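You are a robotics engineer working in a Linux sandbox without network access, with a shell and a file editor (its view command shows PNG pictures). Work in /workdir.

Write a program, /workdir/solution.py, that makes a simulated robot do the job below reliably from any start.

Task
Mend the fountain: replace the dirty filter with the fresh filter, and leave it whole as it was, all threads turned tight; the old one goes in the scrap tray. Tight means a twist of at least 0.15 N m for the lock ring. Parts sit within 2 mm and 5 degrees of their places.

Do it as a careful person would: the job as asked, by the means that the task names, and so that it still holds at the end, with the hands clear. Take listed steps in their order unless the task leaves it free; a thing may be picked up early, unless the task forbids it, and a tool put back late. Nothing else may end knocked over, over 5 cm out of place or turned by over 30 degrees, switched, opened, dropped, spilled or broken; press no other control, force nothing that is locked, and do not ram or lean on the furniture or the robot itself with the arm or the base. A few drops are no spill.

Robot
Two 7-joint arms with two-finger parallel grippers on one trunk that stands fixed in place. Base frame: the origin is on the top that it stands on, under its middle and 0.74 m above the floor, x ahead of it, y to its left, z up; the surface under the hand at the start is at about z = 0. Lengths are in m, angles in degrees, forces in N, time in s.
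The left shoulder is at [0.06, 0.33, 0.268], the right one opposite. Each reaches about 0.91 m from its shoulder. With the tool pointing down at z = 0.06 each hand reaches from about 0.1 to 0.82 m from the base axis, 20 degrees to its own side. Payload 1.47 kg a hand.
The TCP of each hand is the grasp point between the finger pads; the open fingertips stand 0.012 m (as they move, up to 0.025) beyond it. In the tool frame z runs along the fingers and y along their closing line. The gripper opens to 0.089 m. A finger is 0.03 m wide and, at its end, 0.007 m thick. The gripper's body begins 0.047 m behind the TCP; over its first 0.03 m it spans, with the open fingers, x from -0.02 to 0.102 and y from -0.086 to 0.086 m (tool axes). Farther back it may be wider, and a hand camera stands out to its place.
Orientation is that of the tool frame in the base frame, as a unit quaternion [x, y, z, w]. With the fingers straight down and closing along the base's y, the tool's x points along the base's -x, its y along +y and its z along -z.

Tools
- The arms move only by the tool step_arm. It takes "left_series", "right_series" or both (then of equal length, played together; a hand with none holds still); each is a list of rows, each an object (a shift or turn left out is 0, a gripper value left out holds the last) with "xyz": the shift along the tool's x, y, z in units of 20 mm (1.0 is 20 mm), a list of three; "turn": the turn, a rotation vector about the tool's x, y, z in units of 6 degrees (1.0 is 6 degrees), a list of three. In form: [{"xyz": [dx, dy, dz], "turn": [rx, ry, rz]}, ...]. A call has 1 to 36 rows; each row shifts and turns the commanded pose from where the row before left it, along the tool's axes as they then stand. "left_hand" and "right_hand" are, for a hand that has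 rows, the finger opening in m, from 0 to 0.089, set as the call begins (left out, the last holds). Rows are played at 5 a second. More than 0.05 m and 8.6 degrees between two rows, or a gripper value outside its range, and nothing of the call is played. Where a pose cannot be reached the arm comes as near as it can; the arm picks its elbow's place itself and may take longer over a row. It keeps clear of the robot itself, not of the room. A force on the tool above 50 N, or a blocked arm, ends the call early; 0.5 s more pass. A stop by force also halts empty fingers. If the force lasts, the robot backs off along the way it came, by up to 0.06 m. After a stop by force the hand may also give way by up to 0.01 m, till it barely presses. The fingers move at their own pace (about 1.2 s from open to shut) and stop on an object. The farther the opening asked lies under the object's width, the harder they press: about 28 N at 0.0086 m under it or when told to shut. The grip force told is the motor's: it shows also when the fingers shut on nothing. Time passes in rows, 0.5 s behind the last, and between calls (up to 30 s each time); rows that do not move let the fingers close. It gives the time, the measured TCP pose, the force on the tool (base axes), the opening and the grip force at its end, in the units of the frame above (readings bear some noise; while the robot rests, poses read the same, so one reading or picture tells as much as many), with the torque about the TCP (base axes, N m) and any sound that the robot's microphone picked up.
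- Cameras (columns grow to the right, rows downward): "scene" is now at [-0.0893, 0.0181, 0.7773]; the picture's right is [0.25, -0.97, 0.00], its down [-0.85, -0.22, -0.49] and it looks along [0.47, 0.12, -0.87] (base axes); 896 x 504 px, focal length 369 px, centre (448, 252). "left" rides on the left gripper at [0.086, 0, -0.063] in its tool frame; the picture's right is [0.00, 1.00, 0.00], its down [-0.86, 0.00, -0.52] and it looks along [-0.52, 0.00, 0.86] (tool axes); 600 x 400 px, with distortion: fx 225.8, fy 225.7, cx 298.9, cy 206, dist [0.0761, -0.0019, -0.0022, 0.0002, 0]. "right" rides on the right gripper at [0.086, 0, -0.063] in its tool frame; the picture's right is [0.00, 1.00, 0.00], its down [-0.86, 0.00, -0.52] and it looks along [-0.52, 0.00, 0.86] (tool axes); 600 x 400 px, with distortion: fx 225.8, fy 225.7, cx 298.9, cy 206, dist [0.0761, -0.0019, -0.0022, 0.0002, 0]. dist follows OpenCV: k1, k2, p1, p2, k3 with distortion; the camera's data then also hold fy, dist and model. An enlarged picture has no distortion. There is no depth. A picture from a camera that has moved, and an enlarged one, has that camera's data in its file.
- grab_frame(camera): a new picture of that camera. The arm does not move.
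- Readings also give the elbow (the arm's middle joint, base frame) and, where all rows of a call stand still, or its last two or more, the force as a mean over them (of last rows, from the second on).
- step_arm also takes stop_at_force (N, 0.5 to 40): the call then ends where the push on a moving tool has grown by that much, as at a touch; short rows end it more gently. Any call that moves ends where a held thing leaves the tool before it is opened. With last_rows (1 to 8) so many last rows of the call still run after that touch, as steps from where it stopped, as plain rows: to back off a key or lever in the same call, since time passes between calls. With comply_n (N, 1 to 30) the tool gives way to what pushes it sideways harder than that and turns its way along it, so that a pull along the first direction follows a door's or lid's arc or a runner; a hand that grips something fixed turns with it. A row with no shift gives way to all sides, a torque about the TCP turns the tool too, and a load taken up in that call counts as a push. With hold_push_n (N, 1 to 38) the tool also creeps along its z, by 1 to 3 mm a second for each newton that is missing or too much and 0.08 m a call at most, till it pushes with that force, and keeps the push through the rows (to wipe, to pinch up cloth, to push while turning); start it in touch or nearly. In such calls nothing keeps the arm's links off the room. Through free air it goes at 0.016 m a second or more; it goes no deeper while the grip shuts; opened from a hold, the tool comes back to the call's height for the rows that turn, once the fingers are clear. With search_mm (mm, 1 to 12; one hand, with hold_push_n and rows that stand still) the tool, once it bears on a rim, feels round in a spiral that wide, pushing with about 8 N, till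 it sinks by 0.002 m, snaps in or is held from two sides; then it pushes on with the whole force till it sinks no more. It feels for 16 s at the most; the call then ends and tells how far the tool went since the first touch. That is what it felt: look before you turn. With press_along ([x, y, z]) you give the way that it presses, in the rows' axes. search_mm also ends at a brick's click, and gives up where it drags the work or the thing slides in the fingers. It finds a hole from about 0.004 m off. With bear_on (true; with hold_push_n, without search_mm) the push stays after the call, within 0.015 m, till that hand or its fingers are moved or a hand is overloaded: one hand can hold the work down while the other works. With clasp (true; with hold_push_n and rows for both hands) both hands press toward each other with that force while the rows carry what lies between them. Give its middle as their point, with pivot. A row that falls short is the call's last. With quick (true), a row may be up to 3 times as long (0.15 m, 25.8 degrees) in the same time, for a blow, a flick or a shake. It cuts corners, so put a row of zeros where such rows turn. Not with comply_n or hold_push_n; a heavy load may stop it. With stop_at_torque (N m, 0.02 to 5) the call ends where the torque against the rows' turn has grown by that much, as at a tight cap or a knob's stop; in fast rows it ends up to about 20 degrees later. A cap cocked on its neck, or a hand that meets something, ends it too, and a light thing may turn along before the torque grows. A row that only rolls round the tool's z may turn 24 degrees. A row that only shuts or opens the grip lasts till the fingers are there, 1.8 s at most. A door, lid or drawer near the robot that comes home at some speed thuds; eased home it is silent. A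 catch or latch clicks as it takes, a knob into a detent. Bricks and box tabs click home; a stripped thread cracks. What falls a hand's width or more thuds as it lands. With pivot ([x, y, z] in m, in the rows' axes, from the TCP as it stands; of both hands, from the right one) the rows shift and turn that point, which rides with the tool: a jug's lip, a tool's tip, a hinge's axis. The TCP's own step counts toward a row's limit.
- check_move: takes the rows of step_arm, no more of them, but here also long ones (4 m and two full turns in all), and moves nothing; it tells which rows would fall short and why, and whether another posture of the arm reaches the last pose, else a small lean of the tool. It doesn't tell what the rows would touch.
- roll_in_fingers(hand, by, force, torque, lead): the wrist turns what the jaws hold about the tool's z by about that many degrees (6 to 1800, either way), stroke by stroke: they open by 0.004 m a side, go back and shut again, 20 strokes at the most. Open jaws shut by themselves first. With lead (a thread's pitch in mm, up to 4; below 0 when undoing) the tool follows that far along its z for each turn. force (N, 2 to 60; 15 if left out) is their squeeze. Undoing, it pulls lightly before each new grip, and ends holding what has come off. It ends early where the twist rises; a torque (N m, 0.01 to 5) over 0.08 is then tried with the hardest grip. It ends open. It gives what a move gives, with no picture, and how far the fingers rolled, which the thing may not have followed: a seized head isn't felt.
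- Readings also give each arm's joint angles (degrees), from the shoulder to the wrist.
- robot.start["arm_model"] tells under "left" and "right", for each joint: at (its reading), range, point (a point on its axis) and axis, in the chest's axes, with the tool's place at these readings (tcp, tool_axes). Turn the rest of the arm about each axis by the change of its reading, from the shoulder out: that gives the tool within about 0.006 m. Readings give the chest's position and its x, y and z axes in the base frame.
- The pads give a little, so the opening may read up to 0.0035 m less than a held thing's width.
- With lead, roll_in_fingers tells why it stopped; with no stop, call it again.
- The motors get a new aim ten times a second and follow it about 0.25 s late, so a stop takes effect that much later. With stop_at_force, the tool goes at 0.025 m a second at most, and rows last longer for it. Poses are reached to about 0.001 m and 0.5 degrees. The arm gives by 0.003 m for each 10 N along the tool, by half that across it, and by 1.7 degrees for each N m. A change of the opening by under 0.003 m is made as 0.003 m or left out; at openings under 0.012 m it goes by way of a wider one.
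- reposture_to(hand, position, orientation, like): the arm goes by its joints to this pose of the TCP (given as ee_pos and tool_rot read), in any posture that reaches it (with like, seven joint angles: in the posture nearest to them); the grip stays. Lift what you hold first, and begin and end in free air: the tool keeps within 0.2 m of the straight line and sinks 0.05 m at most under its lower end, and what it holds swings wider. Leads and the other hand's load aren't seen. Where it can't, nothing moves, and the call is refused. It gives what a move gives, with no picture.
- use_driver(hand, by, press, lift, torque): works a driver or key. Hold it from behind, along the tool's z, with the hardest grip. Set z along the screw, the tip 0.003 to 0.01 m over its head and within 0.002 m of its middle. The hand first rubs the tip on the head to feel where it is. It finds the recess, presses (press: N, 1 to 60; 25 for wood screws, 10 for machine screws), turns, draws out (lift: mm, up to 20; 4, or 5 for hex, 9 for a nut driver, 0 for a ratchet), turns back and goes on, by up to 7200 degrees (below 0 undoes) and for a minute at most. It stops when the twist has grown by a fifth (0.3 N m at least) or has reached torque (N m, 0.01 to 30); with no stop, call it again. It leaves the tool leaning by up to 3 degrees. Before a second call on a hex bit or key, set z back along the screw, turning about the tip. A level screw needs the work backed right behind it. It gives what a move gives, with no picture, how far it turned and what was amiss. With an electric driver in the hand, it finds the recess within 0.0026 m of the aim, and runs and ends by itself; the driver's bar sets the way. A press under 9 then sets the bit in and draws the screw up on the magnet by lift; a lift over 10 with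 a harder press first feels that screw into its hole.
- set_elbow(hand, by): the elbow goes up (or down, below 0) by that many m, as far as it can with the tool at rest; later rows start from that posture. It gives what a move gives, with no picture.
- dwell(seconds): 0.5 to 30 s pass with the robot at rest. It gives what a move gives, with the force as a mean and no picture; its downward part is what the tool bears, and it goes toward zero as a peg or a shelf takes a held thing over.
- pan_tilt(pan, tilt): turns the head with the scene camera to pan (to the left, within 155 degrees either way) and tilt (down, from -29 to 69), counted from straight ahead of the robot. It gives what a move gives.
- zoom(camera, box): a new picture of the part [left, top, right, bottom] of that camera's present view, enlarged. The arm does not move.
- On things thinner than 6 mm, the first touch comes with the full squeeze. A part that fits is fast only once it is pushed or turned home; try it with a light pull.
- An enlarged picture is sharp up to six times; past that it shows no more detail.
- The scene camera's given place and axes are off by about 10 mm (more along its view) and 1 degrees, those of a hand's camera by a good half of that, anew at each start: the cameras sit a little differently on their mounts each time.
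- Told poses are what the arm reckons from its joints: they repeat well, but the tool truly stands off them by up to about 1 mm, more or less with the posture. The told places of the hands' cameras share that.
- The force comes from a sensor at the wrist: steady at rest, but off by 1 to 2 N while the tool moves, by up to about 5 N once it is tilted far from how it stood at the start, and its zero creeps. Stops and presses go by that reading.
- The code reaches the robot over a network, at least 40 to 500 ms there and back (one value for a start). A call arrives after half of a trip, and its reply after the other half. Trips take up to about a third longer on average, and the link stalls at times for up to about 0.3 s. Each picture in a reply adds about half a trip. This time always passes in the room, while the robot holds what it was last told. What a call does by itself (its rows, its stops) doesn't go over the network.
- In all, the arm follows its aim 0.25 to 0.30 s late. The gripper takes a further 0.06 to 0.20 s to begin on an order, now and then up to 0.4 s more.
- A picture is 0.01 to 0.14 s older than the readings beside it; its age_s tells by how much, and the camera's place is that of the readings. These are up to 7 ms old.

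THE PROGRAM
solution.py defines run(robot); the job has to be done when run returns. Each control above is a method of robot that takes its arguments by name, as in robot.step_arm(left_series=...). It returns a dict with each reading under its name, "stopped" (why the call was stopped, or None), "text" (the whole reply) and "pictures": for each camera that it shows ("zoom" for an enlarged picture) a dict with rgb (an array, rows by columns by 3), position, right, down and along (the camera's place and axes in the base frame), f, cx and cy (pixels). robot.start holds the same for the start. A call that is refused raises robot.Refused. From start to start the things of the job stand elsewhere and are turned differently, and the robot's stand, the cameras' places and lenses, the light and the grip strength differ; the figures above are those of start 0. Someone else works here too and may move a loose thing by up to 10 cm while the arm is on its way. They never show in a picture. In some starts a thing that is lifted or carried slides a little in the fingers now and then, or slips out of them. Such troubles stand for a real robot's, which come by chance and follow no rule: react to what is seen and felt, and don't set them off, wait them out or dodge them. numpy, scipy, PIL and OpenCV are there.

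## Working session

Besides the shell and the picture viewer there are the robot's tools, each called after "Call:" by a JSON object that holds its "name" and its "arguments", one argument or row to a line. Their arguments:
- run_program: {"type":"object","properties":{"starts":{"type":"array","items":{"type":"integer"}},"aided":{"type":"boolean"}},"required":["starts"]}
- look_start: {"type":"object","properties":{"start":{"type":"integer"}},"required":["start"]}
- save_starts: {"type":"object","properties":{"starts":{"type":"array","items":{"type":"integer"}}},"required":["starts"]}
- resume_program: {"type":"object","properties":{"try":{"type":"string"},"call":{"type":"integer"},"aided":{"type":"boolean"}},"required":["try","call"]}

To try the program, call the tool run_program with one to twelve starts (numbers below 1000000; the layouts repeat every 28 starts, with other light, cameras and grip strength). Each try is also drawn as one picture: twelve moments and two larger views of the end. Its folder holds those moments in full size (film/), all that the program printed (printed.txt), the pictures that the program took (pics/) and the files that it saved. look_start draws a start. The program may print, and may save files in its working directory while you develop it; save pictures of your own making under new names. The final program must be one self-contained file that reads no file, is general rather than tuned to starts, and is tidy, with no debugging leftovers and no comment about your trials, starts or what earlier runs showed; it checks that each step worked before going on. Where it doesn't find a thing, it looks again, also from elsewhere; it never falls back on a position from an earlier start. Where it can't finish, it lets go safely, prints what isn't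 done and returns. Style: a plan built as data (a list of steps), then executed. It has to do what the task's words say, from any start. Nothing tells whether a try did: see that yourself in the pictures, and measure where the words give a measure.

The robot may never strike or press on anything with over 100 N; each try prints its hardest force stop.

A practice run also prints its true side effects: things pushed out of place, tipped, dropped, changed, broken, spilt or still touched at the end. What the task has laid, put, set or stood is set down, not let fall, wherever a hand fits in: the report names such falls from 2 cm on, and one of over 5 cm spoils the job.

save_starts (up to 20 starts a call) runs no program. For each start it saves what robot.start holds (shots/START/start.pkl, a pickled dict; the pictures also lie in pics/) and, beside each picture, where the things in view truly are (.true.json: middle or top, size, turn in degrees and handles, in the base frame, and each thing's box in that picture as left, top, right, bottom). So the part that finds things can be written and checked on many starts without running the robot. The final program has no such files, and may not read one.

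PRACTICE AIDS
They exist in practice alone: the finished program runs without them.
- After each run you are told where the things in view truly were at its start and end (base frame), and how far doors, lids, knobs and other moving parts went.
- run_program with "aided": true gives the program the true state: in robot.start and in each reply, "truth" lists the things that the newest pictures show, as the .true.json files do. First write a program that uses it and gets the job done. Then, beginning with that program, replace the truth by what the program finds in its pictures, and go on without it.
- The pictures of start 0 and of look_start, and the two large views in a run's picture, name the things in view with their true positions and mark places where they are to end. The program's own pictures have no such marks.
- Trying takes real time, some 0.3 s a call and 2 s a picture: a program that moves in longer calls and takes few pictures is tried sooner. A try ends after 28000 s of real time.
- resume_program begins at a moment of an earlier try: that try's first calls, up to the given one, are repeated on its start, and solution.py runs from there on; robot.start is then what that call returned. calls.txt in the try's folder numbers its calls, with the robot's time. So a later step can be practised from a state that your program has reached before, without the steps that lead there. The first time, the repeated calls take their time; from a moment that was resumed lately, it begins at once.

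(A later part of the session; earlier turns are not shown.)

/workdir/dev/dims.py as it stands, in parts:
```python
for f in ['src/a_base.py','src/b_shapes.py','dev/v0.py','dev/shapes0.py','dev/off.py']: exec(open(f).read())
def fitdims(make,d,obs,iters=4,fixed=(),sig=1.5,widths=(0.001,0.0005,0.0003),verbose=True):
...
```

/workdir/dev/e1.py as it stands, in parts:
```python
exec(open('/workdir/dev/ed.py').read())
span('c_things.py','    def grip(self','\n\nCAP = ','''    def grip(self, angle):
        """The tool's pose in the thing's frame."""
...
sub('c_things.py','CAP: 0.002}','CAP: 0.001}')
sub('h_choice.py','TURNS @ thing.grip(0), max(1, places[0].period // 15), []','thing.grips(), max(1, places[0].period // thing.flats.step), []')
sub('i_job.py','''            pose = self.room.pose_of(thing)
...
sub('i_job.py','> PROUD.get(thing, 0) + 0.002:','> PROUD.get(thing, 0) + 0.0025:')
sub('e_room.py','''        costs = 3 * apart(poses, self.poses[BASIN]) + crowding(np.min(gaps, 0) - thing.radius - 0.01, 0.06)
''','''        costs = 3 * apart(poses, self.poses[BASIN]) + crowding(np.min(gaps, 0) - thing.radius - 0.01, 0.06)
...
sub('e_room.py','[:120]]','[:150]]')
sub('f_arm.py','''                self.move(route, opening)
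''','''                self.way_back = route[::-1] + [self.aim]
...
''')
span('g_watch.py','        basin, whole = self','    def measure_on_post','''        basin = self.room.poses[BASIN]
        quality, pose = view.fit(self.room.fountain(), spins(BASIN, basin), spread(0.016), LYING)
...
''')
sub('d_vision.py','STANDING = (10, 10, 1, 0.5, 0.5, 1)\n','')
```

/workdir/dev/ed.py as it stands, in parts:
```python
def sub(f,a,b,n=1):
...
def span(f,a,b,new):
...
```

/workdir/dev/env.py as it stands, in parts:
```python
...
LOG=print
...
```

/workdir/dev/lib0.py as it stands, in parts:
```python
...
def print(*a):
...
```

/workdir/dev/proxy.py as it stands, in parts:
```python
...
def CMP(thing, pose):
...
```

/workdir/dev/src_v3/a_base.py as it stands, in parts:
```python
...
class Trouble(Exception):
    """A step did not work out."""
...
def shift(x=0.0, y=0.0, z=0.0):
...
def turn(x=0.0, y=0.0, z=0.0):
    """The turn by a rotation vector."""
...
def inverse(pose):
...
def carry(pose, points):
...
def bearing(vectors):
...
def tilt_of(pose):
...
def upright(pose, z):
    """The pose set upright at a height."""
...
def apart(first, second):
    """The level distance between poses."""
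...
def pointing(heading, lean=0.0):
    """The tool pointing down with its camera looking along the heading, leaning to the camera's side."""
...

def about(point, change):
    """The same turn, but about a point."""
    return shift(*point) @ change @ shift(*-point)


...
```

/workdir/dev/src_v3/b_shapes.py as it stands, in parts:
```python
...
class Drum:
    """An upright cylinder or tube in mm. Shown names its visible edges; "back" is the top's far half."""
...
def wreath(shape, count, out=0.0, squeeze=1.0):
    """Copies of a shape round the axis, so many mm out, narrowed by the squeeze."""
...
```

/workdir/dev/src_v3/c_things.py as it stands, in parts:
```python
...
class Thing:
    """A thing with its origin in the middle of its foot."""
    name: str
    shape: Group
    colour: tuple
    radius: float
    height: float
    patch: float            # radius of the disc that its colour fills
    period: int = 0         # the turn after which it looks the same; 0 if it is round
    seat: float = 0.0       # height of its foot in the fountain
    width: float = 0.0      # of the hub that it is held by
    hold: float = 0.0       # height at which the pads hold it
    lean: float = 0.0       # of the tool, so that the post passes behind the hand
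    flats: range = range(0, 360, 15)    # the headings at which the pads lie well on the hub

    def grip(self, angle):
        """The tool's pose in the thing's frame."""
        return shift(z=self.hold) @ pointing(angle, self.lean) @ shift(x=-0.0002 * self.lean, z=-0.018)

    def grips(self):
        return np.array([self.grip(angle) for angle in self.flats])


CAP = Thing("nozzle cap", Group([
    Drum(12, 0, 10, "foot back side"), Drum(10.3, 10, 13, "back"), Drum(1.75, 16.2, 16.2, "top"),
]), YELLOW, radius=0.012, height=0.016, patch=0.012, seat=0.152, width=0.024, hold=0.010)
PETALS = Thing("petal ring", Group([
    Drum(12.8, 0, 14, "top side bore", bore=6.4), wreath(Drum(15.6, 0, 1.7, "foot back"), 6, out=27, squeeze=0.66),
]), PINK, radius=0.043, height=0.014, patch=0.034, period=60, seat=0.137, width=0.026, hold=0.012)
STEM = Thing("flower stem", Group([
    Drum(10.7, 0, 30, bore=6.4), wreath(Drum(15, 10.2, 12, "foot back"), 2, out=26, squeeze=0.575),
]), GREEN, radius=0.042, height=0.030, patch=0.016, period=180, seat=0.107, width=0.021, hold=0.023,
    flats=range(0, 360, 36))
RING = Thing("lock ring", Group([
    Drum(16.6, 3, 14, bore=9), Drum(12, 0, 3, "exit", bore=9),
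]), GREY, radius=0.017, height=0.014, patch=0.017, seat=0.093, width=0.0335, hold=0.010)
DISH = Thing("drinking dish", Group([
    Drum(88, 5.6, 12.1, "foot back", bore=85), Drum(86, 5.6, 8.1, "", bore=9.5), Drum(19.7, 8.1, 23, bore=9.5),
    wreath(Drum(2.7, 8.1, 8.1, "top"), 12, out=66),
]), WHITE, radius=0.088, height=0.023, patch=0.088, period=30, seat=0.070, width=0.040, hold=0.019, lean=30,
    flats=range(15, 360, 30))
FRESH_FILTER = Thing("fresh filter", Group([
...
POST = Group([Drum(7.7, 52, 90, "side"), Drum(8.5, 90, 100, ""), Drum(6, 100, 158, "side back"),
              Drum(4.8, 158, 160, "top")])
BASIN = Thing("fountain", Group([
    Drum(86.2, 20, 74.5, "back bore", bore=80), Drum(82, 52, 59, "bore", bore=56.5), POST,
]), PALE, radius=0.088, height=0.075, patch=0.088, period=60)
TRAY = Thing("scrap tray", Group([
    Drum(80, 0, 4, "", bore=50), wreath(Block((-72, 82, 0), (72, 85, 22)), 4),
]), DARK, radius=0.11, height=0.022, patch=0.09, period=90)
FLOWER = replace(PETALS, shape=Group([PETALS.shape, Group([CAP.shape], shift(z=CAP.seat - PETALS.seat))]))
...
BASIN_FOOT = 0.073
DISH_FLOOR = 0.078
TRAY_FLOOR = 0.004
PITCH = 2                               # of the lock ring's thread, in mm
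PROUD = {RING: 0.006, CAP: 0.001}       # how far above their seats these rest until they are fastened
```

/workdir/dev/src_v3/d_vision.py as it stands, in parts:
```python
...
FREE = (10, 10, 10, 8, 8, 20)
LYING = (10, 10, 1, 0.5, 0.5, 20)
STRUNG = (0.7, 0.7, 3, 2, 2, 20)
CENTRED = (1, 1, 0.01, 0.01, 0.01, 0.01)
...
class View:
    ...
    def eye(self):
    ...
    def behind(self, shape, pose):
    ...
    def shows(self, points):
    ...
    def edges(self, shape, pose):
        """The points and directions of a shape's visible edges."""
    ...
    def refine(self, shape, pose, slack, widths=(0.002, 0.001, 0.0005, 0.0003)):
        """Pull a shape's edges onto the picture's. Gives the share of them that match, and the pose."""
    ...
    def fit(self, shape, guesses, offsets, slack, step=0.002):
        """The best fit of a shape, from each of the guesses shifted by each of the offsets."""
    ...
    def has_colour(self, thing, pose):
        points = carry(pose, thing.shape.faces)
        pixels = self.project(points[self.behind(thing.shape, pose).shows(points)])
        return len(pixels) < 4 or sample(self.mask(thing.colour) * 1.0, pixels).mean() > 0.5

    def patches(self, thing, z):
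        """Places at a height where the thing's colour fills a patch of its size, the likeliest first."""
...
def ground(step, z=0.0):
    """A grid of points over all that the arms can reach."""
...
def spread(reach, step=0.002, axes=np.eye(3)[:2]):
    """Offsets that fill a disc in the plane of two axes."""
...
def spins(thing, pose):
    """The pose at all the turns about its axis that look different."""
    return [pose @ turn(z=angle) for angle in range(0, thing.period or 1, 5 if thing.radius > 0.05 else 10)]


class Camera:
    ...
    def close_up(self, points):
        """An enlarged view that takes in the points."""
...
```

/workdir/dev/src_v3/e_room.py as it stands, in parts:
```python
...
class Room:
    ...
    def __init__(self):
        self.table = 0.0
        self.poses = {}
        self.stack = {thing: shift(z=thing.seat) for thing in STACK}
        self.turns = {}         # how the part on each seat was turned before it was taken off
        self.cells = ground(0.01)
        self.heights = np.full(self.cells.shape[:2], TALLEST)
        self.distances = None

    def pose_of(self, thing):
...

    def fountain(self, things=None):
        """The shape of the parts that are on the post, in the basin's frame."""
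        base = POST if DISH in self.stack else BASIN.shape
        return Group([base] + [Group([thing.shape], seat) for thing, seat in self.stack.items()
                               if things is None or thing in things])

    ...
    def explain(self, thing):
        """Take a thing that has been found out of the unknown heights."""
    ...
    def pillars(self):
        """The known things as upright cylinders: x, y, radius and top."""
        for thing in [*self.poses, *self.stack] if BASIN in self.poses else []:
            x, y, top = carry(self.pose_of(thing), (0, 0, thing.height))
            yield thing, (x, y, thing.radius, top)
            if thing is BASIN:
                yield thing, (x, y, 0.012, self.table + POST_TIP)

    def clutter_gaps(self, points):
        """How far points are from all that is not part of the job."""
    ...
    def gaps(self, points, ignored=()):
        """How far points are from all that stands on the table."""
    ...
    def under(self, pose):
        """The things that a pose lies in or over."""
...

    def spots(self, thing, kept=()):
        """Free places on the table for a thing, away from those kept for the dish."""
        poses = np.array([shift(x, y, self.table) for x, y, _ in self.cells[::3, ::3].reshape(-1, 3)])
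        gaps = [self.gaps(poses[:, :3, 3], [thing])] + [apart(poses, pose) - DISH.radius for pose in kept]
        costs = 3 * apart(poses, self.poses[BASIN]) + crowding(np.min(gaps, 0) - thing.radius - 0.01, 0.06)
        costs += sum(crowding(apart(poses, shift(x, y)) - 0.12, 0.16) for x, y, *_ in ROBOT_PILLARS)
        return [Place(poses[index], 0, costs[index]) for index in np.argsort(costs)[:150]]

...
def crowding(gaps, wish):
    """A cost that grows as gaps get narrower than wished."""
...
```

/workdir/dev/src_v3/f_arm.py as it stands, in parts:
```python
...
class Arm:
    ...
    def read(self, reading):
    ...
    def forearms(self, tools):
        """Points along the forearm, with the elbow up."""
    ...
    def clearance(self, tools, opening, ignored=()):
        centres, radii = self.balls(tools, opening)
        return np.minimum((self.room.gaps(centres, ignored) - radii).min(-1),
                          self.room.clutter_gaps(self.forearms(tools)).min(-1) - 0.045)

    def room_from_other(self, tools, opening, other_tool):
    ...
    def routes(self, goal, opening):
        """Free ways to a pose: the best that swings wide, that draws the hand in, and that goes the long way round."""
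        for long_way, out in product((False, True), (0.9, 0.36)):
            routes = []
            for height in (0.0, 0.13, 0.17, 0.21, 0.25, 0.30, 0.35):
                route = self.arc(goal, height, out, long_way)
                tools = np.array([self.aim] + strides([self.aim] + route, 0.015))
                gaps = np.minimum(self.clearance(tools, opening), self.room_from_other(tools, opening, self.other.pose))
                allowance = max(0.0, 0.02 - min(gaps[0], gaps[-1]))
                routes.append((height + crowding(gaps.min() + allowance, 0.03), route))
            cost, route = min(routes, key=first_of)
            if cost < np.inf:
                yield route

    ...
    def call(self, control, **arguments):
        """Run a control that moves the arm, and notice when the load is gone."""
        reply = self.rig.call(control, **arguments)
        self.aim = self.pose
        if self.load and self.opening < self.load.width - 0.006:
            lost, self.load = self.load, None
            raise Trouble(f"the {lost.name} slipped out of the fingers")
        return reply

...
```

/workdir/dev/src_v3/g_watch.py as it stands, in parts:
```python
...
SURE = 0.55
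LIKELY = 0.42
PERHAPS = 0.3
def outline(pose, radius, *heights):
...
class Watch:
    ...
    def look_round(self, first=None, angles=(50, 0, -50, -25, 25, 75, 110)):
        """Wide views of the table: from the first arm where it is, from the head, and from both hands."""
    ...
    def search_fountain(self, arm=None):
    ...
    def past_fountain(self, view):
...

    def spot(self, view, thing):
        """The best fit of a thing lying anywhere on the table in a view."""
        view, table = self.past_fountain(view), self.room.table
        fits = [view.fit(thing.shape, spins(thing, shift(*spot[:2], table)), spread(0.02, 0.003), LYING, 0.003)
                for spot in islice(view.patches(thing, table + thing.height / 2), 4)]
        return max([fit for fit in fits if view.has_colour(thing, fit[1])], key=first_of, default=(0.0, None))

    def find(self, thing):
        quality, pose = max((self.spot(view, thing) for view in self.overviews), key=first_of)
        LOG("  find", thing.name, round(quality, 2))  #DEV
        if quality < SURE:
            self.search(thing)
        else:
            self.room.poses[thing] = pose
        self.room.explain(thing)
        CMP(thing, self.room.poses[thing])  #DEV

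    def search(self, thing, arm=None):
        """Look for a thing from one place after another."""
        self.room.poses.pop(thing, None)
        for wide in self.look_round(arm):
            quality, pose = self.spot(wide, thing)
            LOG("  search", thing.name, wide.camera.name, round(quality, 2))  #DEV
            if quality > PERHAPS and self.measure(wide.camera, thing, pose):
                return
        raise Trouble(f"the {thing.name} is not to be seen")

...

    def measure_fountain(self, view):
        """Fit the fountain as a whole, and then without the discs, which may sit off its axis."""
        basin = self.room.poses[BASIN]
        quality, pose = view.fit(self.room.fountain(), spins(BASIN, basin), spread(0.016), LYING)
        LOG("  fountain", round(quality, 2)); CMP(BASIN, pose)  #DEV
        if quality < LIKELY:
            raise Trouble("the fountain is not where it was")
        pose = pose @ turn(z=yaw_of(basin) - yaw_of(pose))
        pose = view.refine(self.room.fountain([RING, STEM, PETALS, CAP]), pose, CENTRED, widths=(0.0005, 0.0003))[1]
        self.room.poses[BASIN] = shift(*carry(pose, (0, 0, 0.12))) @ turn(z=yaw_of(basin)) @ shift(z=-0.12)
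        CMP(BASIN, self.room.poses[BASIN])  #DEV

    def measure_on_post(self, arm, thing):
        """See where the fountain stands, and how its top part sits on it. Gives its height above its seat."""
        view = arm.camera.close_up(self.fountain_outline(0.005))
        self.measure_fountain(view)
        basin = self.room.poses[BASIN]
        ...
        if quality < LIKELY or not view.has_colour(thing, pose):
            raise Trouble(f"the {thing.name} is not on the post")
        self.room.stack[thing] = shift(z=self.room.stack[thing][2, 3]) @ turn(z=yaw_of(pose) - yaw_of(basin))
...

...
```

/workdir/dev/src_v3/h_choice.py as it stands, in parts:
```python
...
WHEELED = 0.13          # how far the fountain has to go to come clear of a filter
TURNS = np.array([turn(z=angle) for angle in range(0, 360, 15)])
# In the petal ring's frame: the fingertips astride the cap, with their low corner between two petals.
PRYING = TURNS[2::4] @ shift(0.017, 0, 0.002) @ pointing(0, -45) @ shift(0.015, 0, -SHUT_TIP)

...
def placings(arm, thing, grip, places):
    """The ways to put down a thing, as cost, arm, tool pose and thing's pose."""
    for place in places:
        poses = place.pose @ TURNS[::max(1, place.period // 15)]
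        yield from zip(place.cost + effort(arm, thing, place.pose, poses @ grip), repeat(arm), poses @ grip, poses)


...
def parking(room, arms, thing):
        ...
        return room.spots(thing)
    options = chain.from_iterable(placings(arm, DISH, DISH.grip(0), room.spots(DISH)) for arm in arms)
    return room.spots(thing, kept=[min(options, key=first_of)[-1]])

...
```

View /workdir/dev/m.jpg

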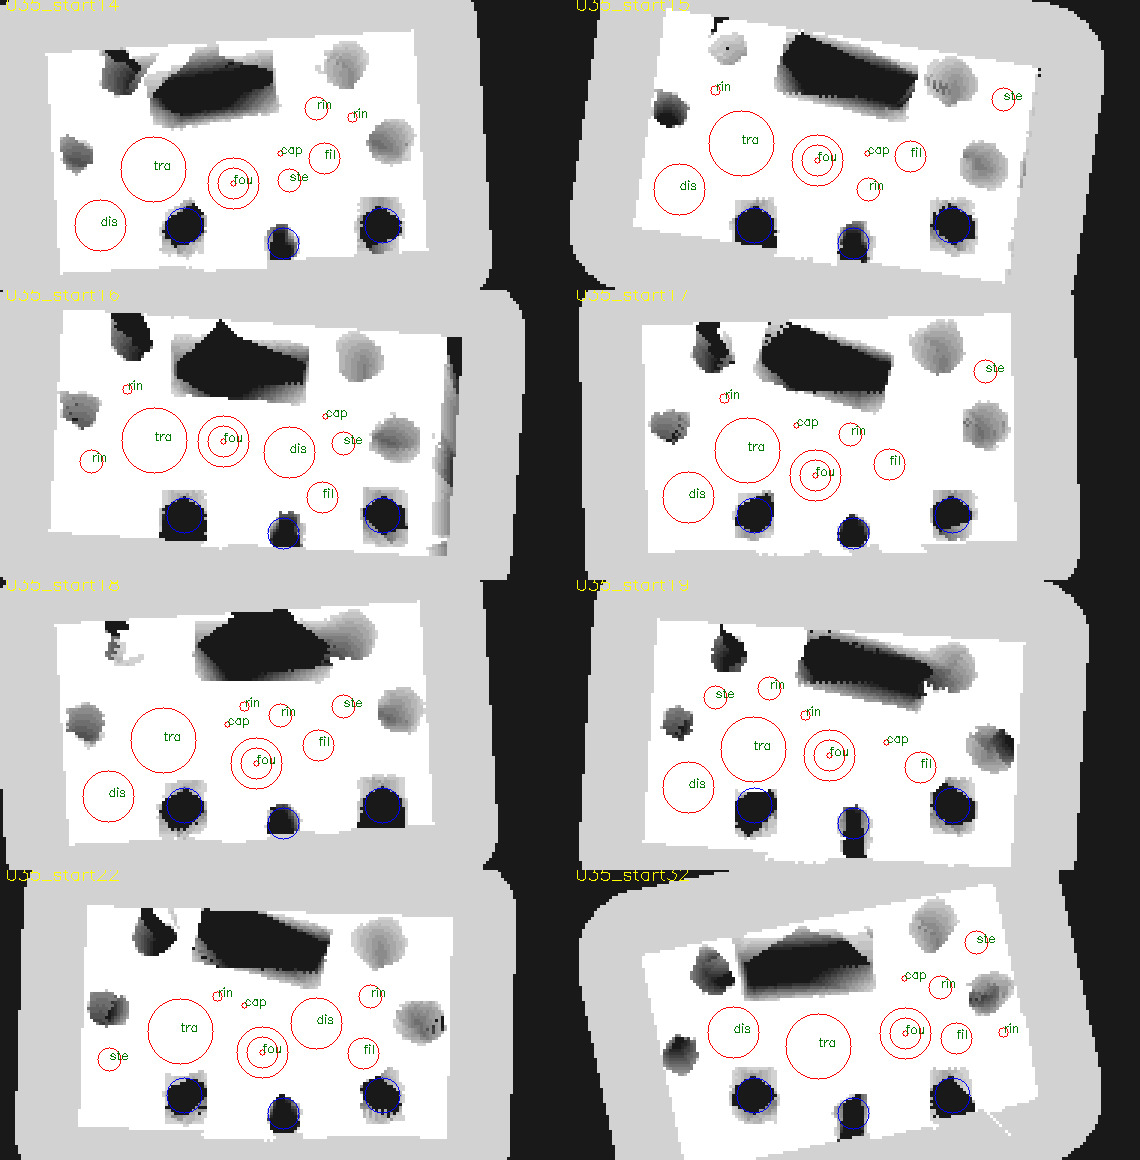

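```bash
cd /workdir && cat > /tmp/e.py <<'P'
exec(open('dev/ed.py').read())
# things
span('c_things.py','''    flats: range =''','''CAP = Thing(''','''    flats: range = range(0, 360, 15)    # the headings at which the pads lie well on the hub
    tilts: tuple = (0, 12, 24)          # at which it may come to lie after a fall
    floor: float = 0.0                  # height at which other things can lie in it

    def grips(self, pose=np.eye(4)):
        """The tool's poses in the thing's frame. If it has tipped over, they let the hand turn it up by a quarter."""
        if tilt_of(pose) < 45:
            height, lean, pad, angles = self.hold, self.lean, (0.0002 * self.lean, 0, 0.018), self.flats
        elif tilt_of(pose) < 135:
            height, lean, pad, angles = min(self.height, 0.02), -75, (0, 0, 0.02), [bearing(pose[2])]
        else:
            height, lean, pad, angles = 0.003, -165, (-0.005, 0, 0.02), (72, 252) if self.period else self.flats
        return np.array([shift(z=height) @ pointing(angle, lean) @ inverse(shift(*pad)) for angle in angles])

    def middle(self, pose):
        return carry(pose, (0, 0, self.height / 2))

    def lying(self, tip):
        """The pose in which it lies over the origin of a level top when it is tipped by a turn."""
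        points = np.vstack([points for points, _ in self.shape.edges(np.array([0.0, 0.0, 1.0]))] + [np.zeros(3)])
        return shift(*-self.middle(tip)[:2], -carry(tip, points)[:, 2].min()) @ tip


TUMBLES = (0, 90, 160, 180)
''')
sub('c_things.py','Drum(12, 0, 10, "foot back side"),','Drum(12, 0, 10, "foot back side exit", bore=6.2),')
sub('c_things.py','width=0.024, hold=0.010)','width=0.024, hold=0.010, tilts=TUMBLES)')
sub('c_things.py','''    Drum(10.7, 0, 30, bore=6.4), wreath(''','''    Drum(10.7, 0, 30, "foot top side bore exit", bore=6.4),
    wreath(''')
sub('c_things.py','flats=range(0, 360, 36))','flats=range(0, 360, 36), tilts=TUMBLES)')
sub('c_things.py','Drum(12, 0, 3, "exit", bore=9)','Drum(12, 0, 3, "foot exit", bore=9)')
sub('c_things.py','width=0.0335, hold=0.010)','width=0.0335, hold=0.010, tilts=TUMBLES)')
sub('c_things.py','flats=range(15, 360, 30))','flats=range(15, 360, 30), floor=0.008)',2)
sub('c_things.py','patch=0.088, period=60)','patch=0.088, period=60, floor=0.055)')
sub('c_things.py','patch=0.09, period=90)','patch=0.09, period=90, floor=0.004)')
sub('c_things.py','DISH_FLOOR = 0.078\nTRAY_FLOOR = 0.004\n','')
sub('c_things.py','''def grips(''','''def grips(''')
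sub('a_base.py','''def about(point''','''def turns(step, period=360):
    return np.array([turn(z=angle) for angle in range(0, period, step)])


def about(point''')
# vision
sub('d_vision.py','points[self.behind(thing.shape, pose).shows(points)])','points[self.shows(points)])')
sub('d_vision.py','''    return [pose @ turn(z=angle) for angle in range(0, thing.period or 1, 5 if thing.radius > 0.05 else 10)]''','''    return pose @ turns(5 if thing.radius > 0.05 else 10, thing.period or 1)''')
# room
sub('e_room.py','''        self.cells = ground(0.01)
''','''        self.fallen = set()     # the things that have not been stood upright since they slipped
        self.cells = ground(0.01)
''')
sub('e_room.py','''    def fountain(self''','''    def forget(self, thing):
        self.stack.pop(thing, None)
        self.poses.pop(thing, None)

    def lose(self, thing, pose):
        """Note that a thing fell from a pose. If that was at the post, it is looked for there first."""
        self.forget(thing)
        self.fallen.add(thing)
        if apart(pose, self.poses[BASIN]) < 0.03:
            self.stack[thing] = shift(z=thing.seat + PROUD.get(thing, 0))

    def fountain(self''')
sub('e_room.py','''            x, y, top = carry(self.pose_of(thing), (0, 0, thing.height))
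            yield thing, (x, y, thing.radius, top)
            if thing is BASIN:
                yield thing, (x''','''            x, y, z = thing.middle(self.pose_of(thing))
            yield thing, (x, y, thing.radius, z + thing.height / 2)
            if thing is BASIN:
                yield POST, (x''')
sub('e_room.py','''    def spots(''','''    def floor(self, thing, spot):
        """The place below a spot at which a thing comes to lie."""
        heights = [self.pose_of(other)[2, 3] + other.floor for other in self.under(shift(*spot))
                   if other not in (thing, POST) and other.floor]
        return shift(*spot[:2], max(heights, default=self.table))

    def spots(''')
sub('e_room.py','3 * apart(poses, self.poses[BASIN]) + crowding(np.min(gaps, 0) - thing.radius - 0.01, 0.06)','5 * apart(poses, self.poses[BASIN]) + crowding(np.min(gaps, 0) - thing.radius - 0.01, 0.045)')
sub('e_room.py','TRAY_FLOOR','TRAY.floor')
# arm
sub('f_arm.py','''        return np.minimum((self.room.gaps(centres, ignored) - radii).min(-1),
                          self.room.clutter_gaps(self.forearms(tools)).min(-1) - 0.045)
''','''        forearms = self.forearms(tools)
        forearm_gaps = np.minimum(self.room.clutter_gaps(forearms), forearms[..., 2] - self.room.table) - 0.045
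        return np.minimum((self.room.gaps(centres, ignored) - radii).min(-1), forearm_gaps.min(-1))
''')
sub('f_arm.py','for long_way, out in product((False, True), (0.9, 0.36)):','for out, long_way in ((0.9, False), (0.36, False), (0.36, True)):')
sub('f_arm.py','''            lost, self.load = self.load, None
''','''            lost, self.load = self.load, None
            self.room.lose(lost, self.load_pose)
''')
# watch
span('g_watch.py','''    def spot(self''','''    def find(''','''    def fit_lying(self, view, thing, spot, reach, step):
        """The best fit of a thing that lies near a spot, in any way that it may have fallen."""
        floor, offsets = self.room.floor(thing, spot), spread(reach, step)
        fits = [view.fit(thing.shape, spins(thing, floor), offsets, LYING, step)]
        for tilt in thing.tilts if thing in self.room.fallen else []:
            pose = view.fit(thing.shape, floor @ turns(15) @ thing.lying(turn(x=tilt)), offsets, FALLEN, step)[1]
            fits.append(view.fit(thing.shape, spins(thing, pose), spread(0), FALLEN))
        if len(fits) > 1: LOG("    tumbles", [(round(q, 2), round(tilt_of(p))) for q, p in fits])  #DEV
        return max([fit for fit in fits if view.has_colour(thing, fit[1])], key=first_of, default=(0.0, floor))

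    def spot(self, view, thing):
        """The fits of a thing lying anywhere on the table or on the fountain in a view, the best first."""
        view, room = self.past_fountain(view), self.room
        spots = list(islice(view.patches(thing, room.table + thing.height / 2), 4))
        if thing in room.fallen:
            top = room.floor(thing, room.poses[BASIN][:3, 3])
            spots += islice((spot for spot in view.patches(thing, top[2, 3] + thing.height / 2)
                             if apart(shift(*spot), top) < BASIN.radius), 2)
        return sorted((self.fit_lying(view, thing, spot, 0.02, 0.003) for spot in spots), key=first_of, reverse=True)

''')
sub('g_watch.py','''        quality, pose = max((self.spot(view, thing) for view in self.overviews), key=first_of)
''','''        fits = [fit for view in self.overviews for fit in self.spot(view, thing)]
        quality, pose = max(fits, key=first_of, default=(0.0, None))
''')
sub('g_watch.py','''            self.room.poses[thing] = pose
        self.room.explain(thing)
''','''            self.room.poses[thing] = pose
            self.room.explain(thing)
''')
span('g_watch.py','''        self.room.poses.pop(thing, None)
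        for wide''','''    def measure_fountain''','''        self.room.forget(thing)
        for wide in self.look_round(arm):
            for quality, pose in self.spot(wide, thing)[:2]:
                LOG("  search", thing.name, wide.camera.name, round(quality, 2))  #DEV
                if quality > PERHAPS and self.measure(wide.camera, thing, pose):
                    return self.room.explain(thing)
        raise Trouble(f"the {thing.name} is not to be seen")

    def measure(self, camera, thing, guess):
        """Fit a thing that lies near a guessed pose. Tells whether it is there."""
        spot, half = thing.middle(guess), thing.height / 2
        view = self.past_fountain(camera.close_up(outline(shift(*spot), max(thing.radius + 0.02, 0.06), -half, half)))
        quality, pose = self.fit_lying(view, thing, spot, 0.016, 0.002)
        if 0 < quality < SURE:
            quality, pose = view.refine(thing.shape, pose, FREE)
        LOG("  measure", thing.name, round(quality, 2), round(tilt_of(pose))); CMP(thing, pose)  #DEV
        if quality > SURE:
            self.room.poses[thing] = pose if tilt_of(pose) > 5 else upright(pose, self.room.floor(thing, spot)[2, 3])
        return quality > SURE

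''')
sub('d_vision.py','STRUNG = (','FALLEN = (10, 10, 2, 8, 8, 20)\nSTRUNG = (')
sub('c_things.py','tilts: tuple = (0, 12, 24)  ','tilts: tuple = (10, 22)     ')
sub('c_things.py','TUMBLES = (0, 90, 160, 180)','TUMBLES = (90, 160, 180)')
sub('g_watch.py','''        if quality < LIKELY:
            raise Trouble("the fountain is not where it was")''','''        if quality < LIKELY:
            self.search_fountain(view.camera.arm)
            raise Trouble("the fountain is not where it was")''')
sub('g_watch.py','''            raise Trouble(f"the {thing.name} is not on the post")''','''            self.room.forget(thing)
            self.room.fallen.add(thing)
            raise Trouble(f"the {thing.name} is not on the post")
        self.room.fallen.discard(thing)''')
# choice
sub('h_choice.py','TURNS = np.array([turn(z=angle) for angle in range(0, 360, 15)])\n','')
sub('h_choice.py','TURNS[2::4] @','turns(60) @ turn(z=30) @')
sub('h_choice.py','''    for place in places:
        poses = place.pose @ TURNS[::max(1, place.period // 15)]
''','''    landing = thing.lying(turn(*-90 * grip[:3, 1])) if grip[2, 2] > 0 else np.eye(4)
    for place in places:
        poses = place.pose @ turns(place.period or 15) @ landing
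''')
sub('h_choice.py','''tool pose and thing's pose."""''','''tool pose and thing's pose; on its side if held from below."""''')
sub('h_choice.py','DISH.grip(0)','DISH.grips()[0]')
P
python3 /tmp/e.py; cat > /tmp/t.py <<'P'
exec(open('/workdir/dev/env.py').read())
for th in (CAP,RING,STEM):
  for t in (0,90,160,180):
    P=th.lying(turn(x=t)); g=th.grips(P)[0]; T=P@g
    landing = th.lying(turn(*-90 * g[:3, 1])) if g[2, 2] > 0 else np.eye(4); L=landing@g
    tips=np.array([[-.015,0,.0245],[.015,0,.0245]])
    print(th.name,t,(th.middle(P)*1000).round(1),'pick z',T[:3,2].round(2),'x',T[:3,0].round(2),'corners',(carry(T,tips)[:,2]*1000).round(1),'| land z',L[:3,2].round(2),'x up',L[2,0].round(2),(carry(L,tips)[:,2]*1000).round(1))
P
python3 /tmp/t.py
```

```text
nozzle cap 0 [0. 0. 8.] pick z [ 0.  0. -1.] x [-1.  0. -0.] corners [3.5 3.5] | land z [ 0.  0. -1.] x up -0.0 [3.5 3.5]
nozzle cap 90 [ 0.  0. 12.] pick z [-0.    0.26 -0.97] x [-0.   -0.97 -0.26] corners [11.5  3.8] | land z [-0.   -0.97 -0.26] x up 0.97 [ 0.3 29.3]
nozzle cap 160 [0.  0.  8.3] pick z [-0.26 -0.33 -0.91] x [ 0.97 -0.09 -0.24] corners [11.3  4.1] | land z [-0.97  0.   -0.26] x up 0.97 [ 1.1 30.1]
nozzle cap 180 [0.  0.  8.2] pick z [-0.26 -0.   -0.97] x [ 0.97 -0.   -0.26] corners [11.4  3.7] | land z [-0.97  0.   -0.26] x up 0.97 [ 1.1 30.1]
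lock ring 0 [0. 0. 7.] pick z [ 0.  0. -1.] x [-1.  0. -0.] corners [3.5 3.5] | land z [ 0.  0. -1.] x up -0.0 [3.5 3.5]
lock ring 90 [ 0.   0.  16.6] pick z [-0.    0.26 -0.97] x [-0.   -0.97 -0.26] corners [16.1  8.4] | land z [-0.   -0.97 -0.26] x up 0.97 [-1.7 27.3]
lock ring 160 [ 0.   0.  12.3] pick z [-0.26 -0.33 -0.91] x [ 0.97 -0.09 -0.24] corners [14.4  7.1] | land z [-0.97  0.   -0.26] x up 0.97 [ 5.8 34.8]
lock ring 180 [0. 0. 7.] pick z [-0.26 -0.   -0.97] x [ 0.97 -0.   -0.26] corners [9.2 1.5] | land z [-0.97  0.   -0.26] x up 0.97 [ 5.8 34.8]
flower stem 0 [ 0.  0. 15.] pick z [ 0.  0. -1.] x [-1.  0. -0.] corners [16.5 16.5] | land z [ 0.  0. -1.] x up -0.0 [16.5 16.5]
flower stem 90 [ 0.   0.  10.7] pick z [-0.    0.26 -0.97] x [-0.   -0.97 -0.26] corners [10.2  2.5] | land z [-0.   -0.97 -0.26] x up 0.97 [ 4.3 33.3]
flower stem 160 [ 0.   0.  17.8] pick z [-0.08 -0.1  -0.99] x [ 0.3  -0.95  0.07] corners [23.9 26. ] | land z [-0.3  -0.92 -0.26] x up 0.97 [ 6.6 35.6]
flower stem 180 [ 0.  0. 15.] pick z [-0.08  0.25 -0.97] x [ 0.3  -0.92 -0.26] corners [25.2 17.5] | land z [-0.3  -0.92 -0.26] x up 0.97 [ 6.6 35.6]
```

```bash
cd /workdir && wc -l src/*.py && cat build.sh
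```

```text
  129 src/a_base.py
  106 src/b_shapes.py
   96 src/c_things.py
  202 src/d_vision.py
  128 src/e_room.py
  233 src/f_arm.py
  217 src/g_watch.py
   76 src/h_choice.py
  346 src/i_job.py
 1533 total
#!/bin/bash
# ./build.sh dev|final
cd /workdir
if [ "$1" = final ]; then cat src/*.py | grep -v '#DEV$' > solution.py; python3 dev/lint.py solution.py all; else cat src/*.py dev/proxy.py > solution.py; python3 dev/lint.py solution.py; fi
python3 -c "import os; os.chdir('/tmp'); exec(open('/workdir/solution.py').read())" && wc -l solution.py
```

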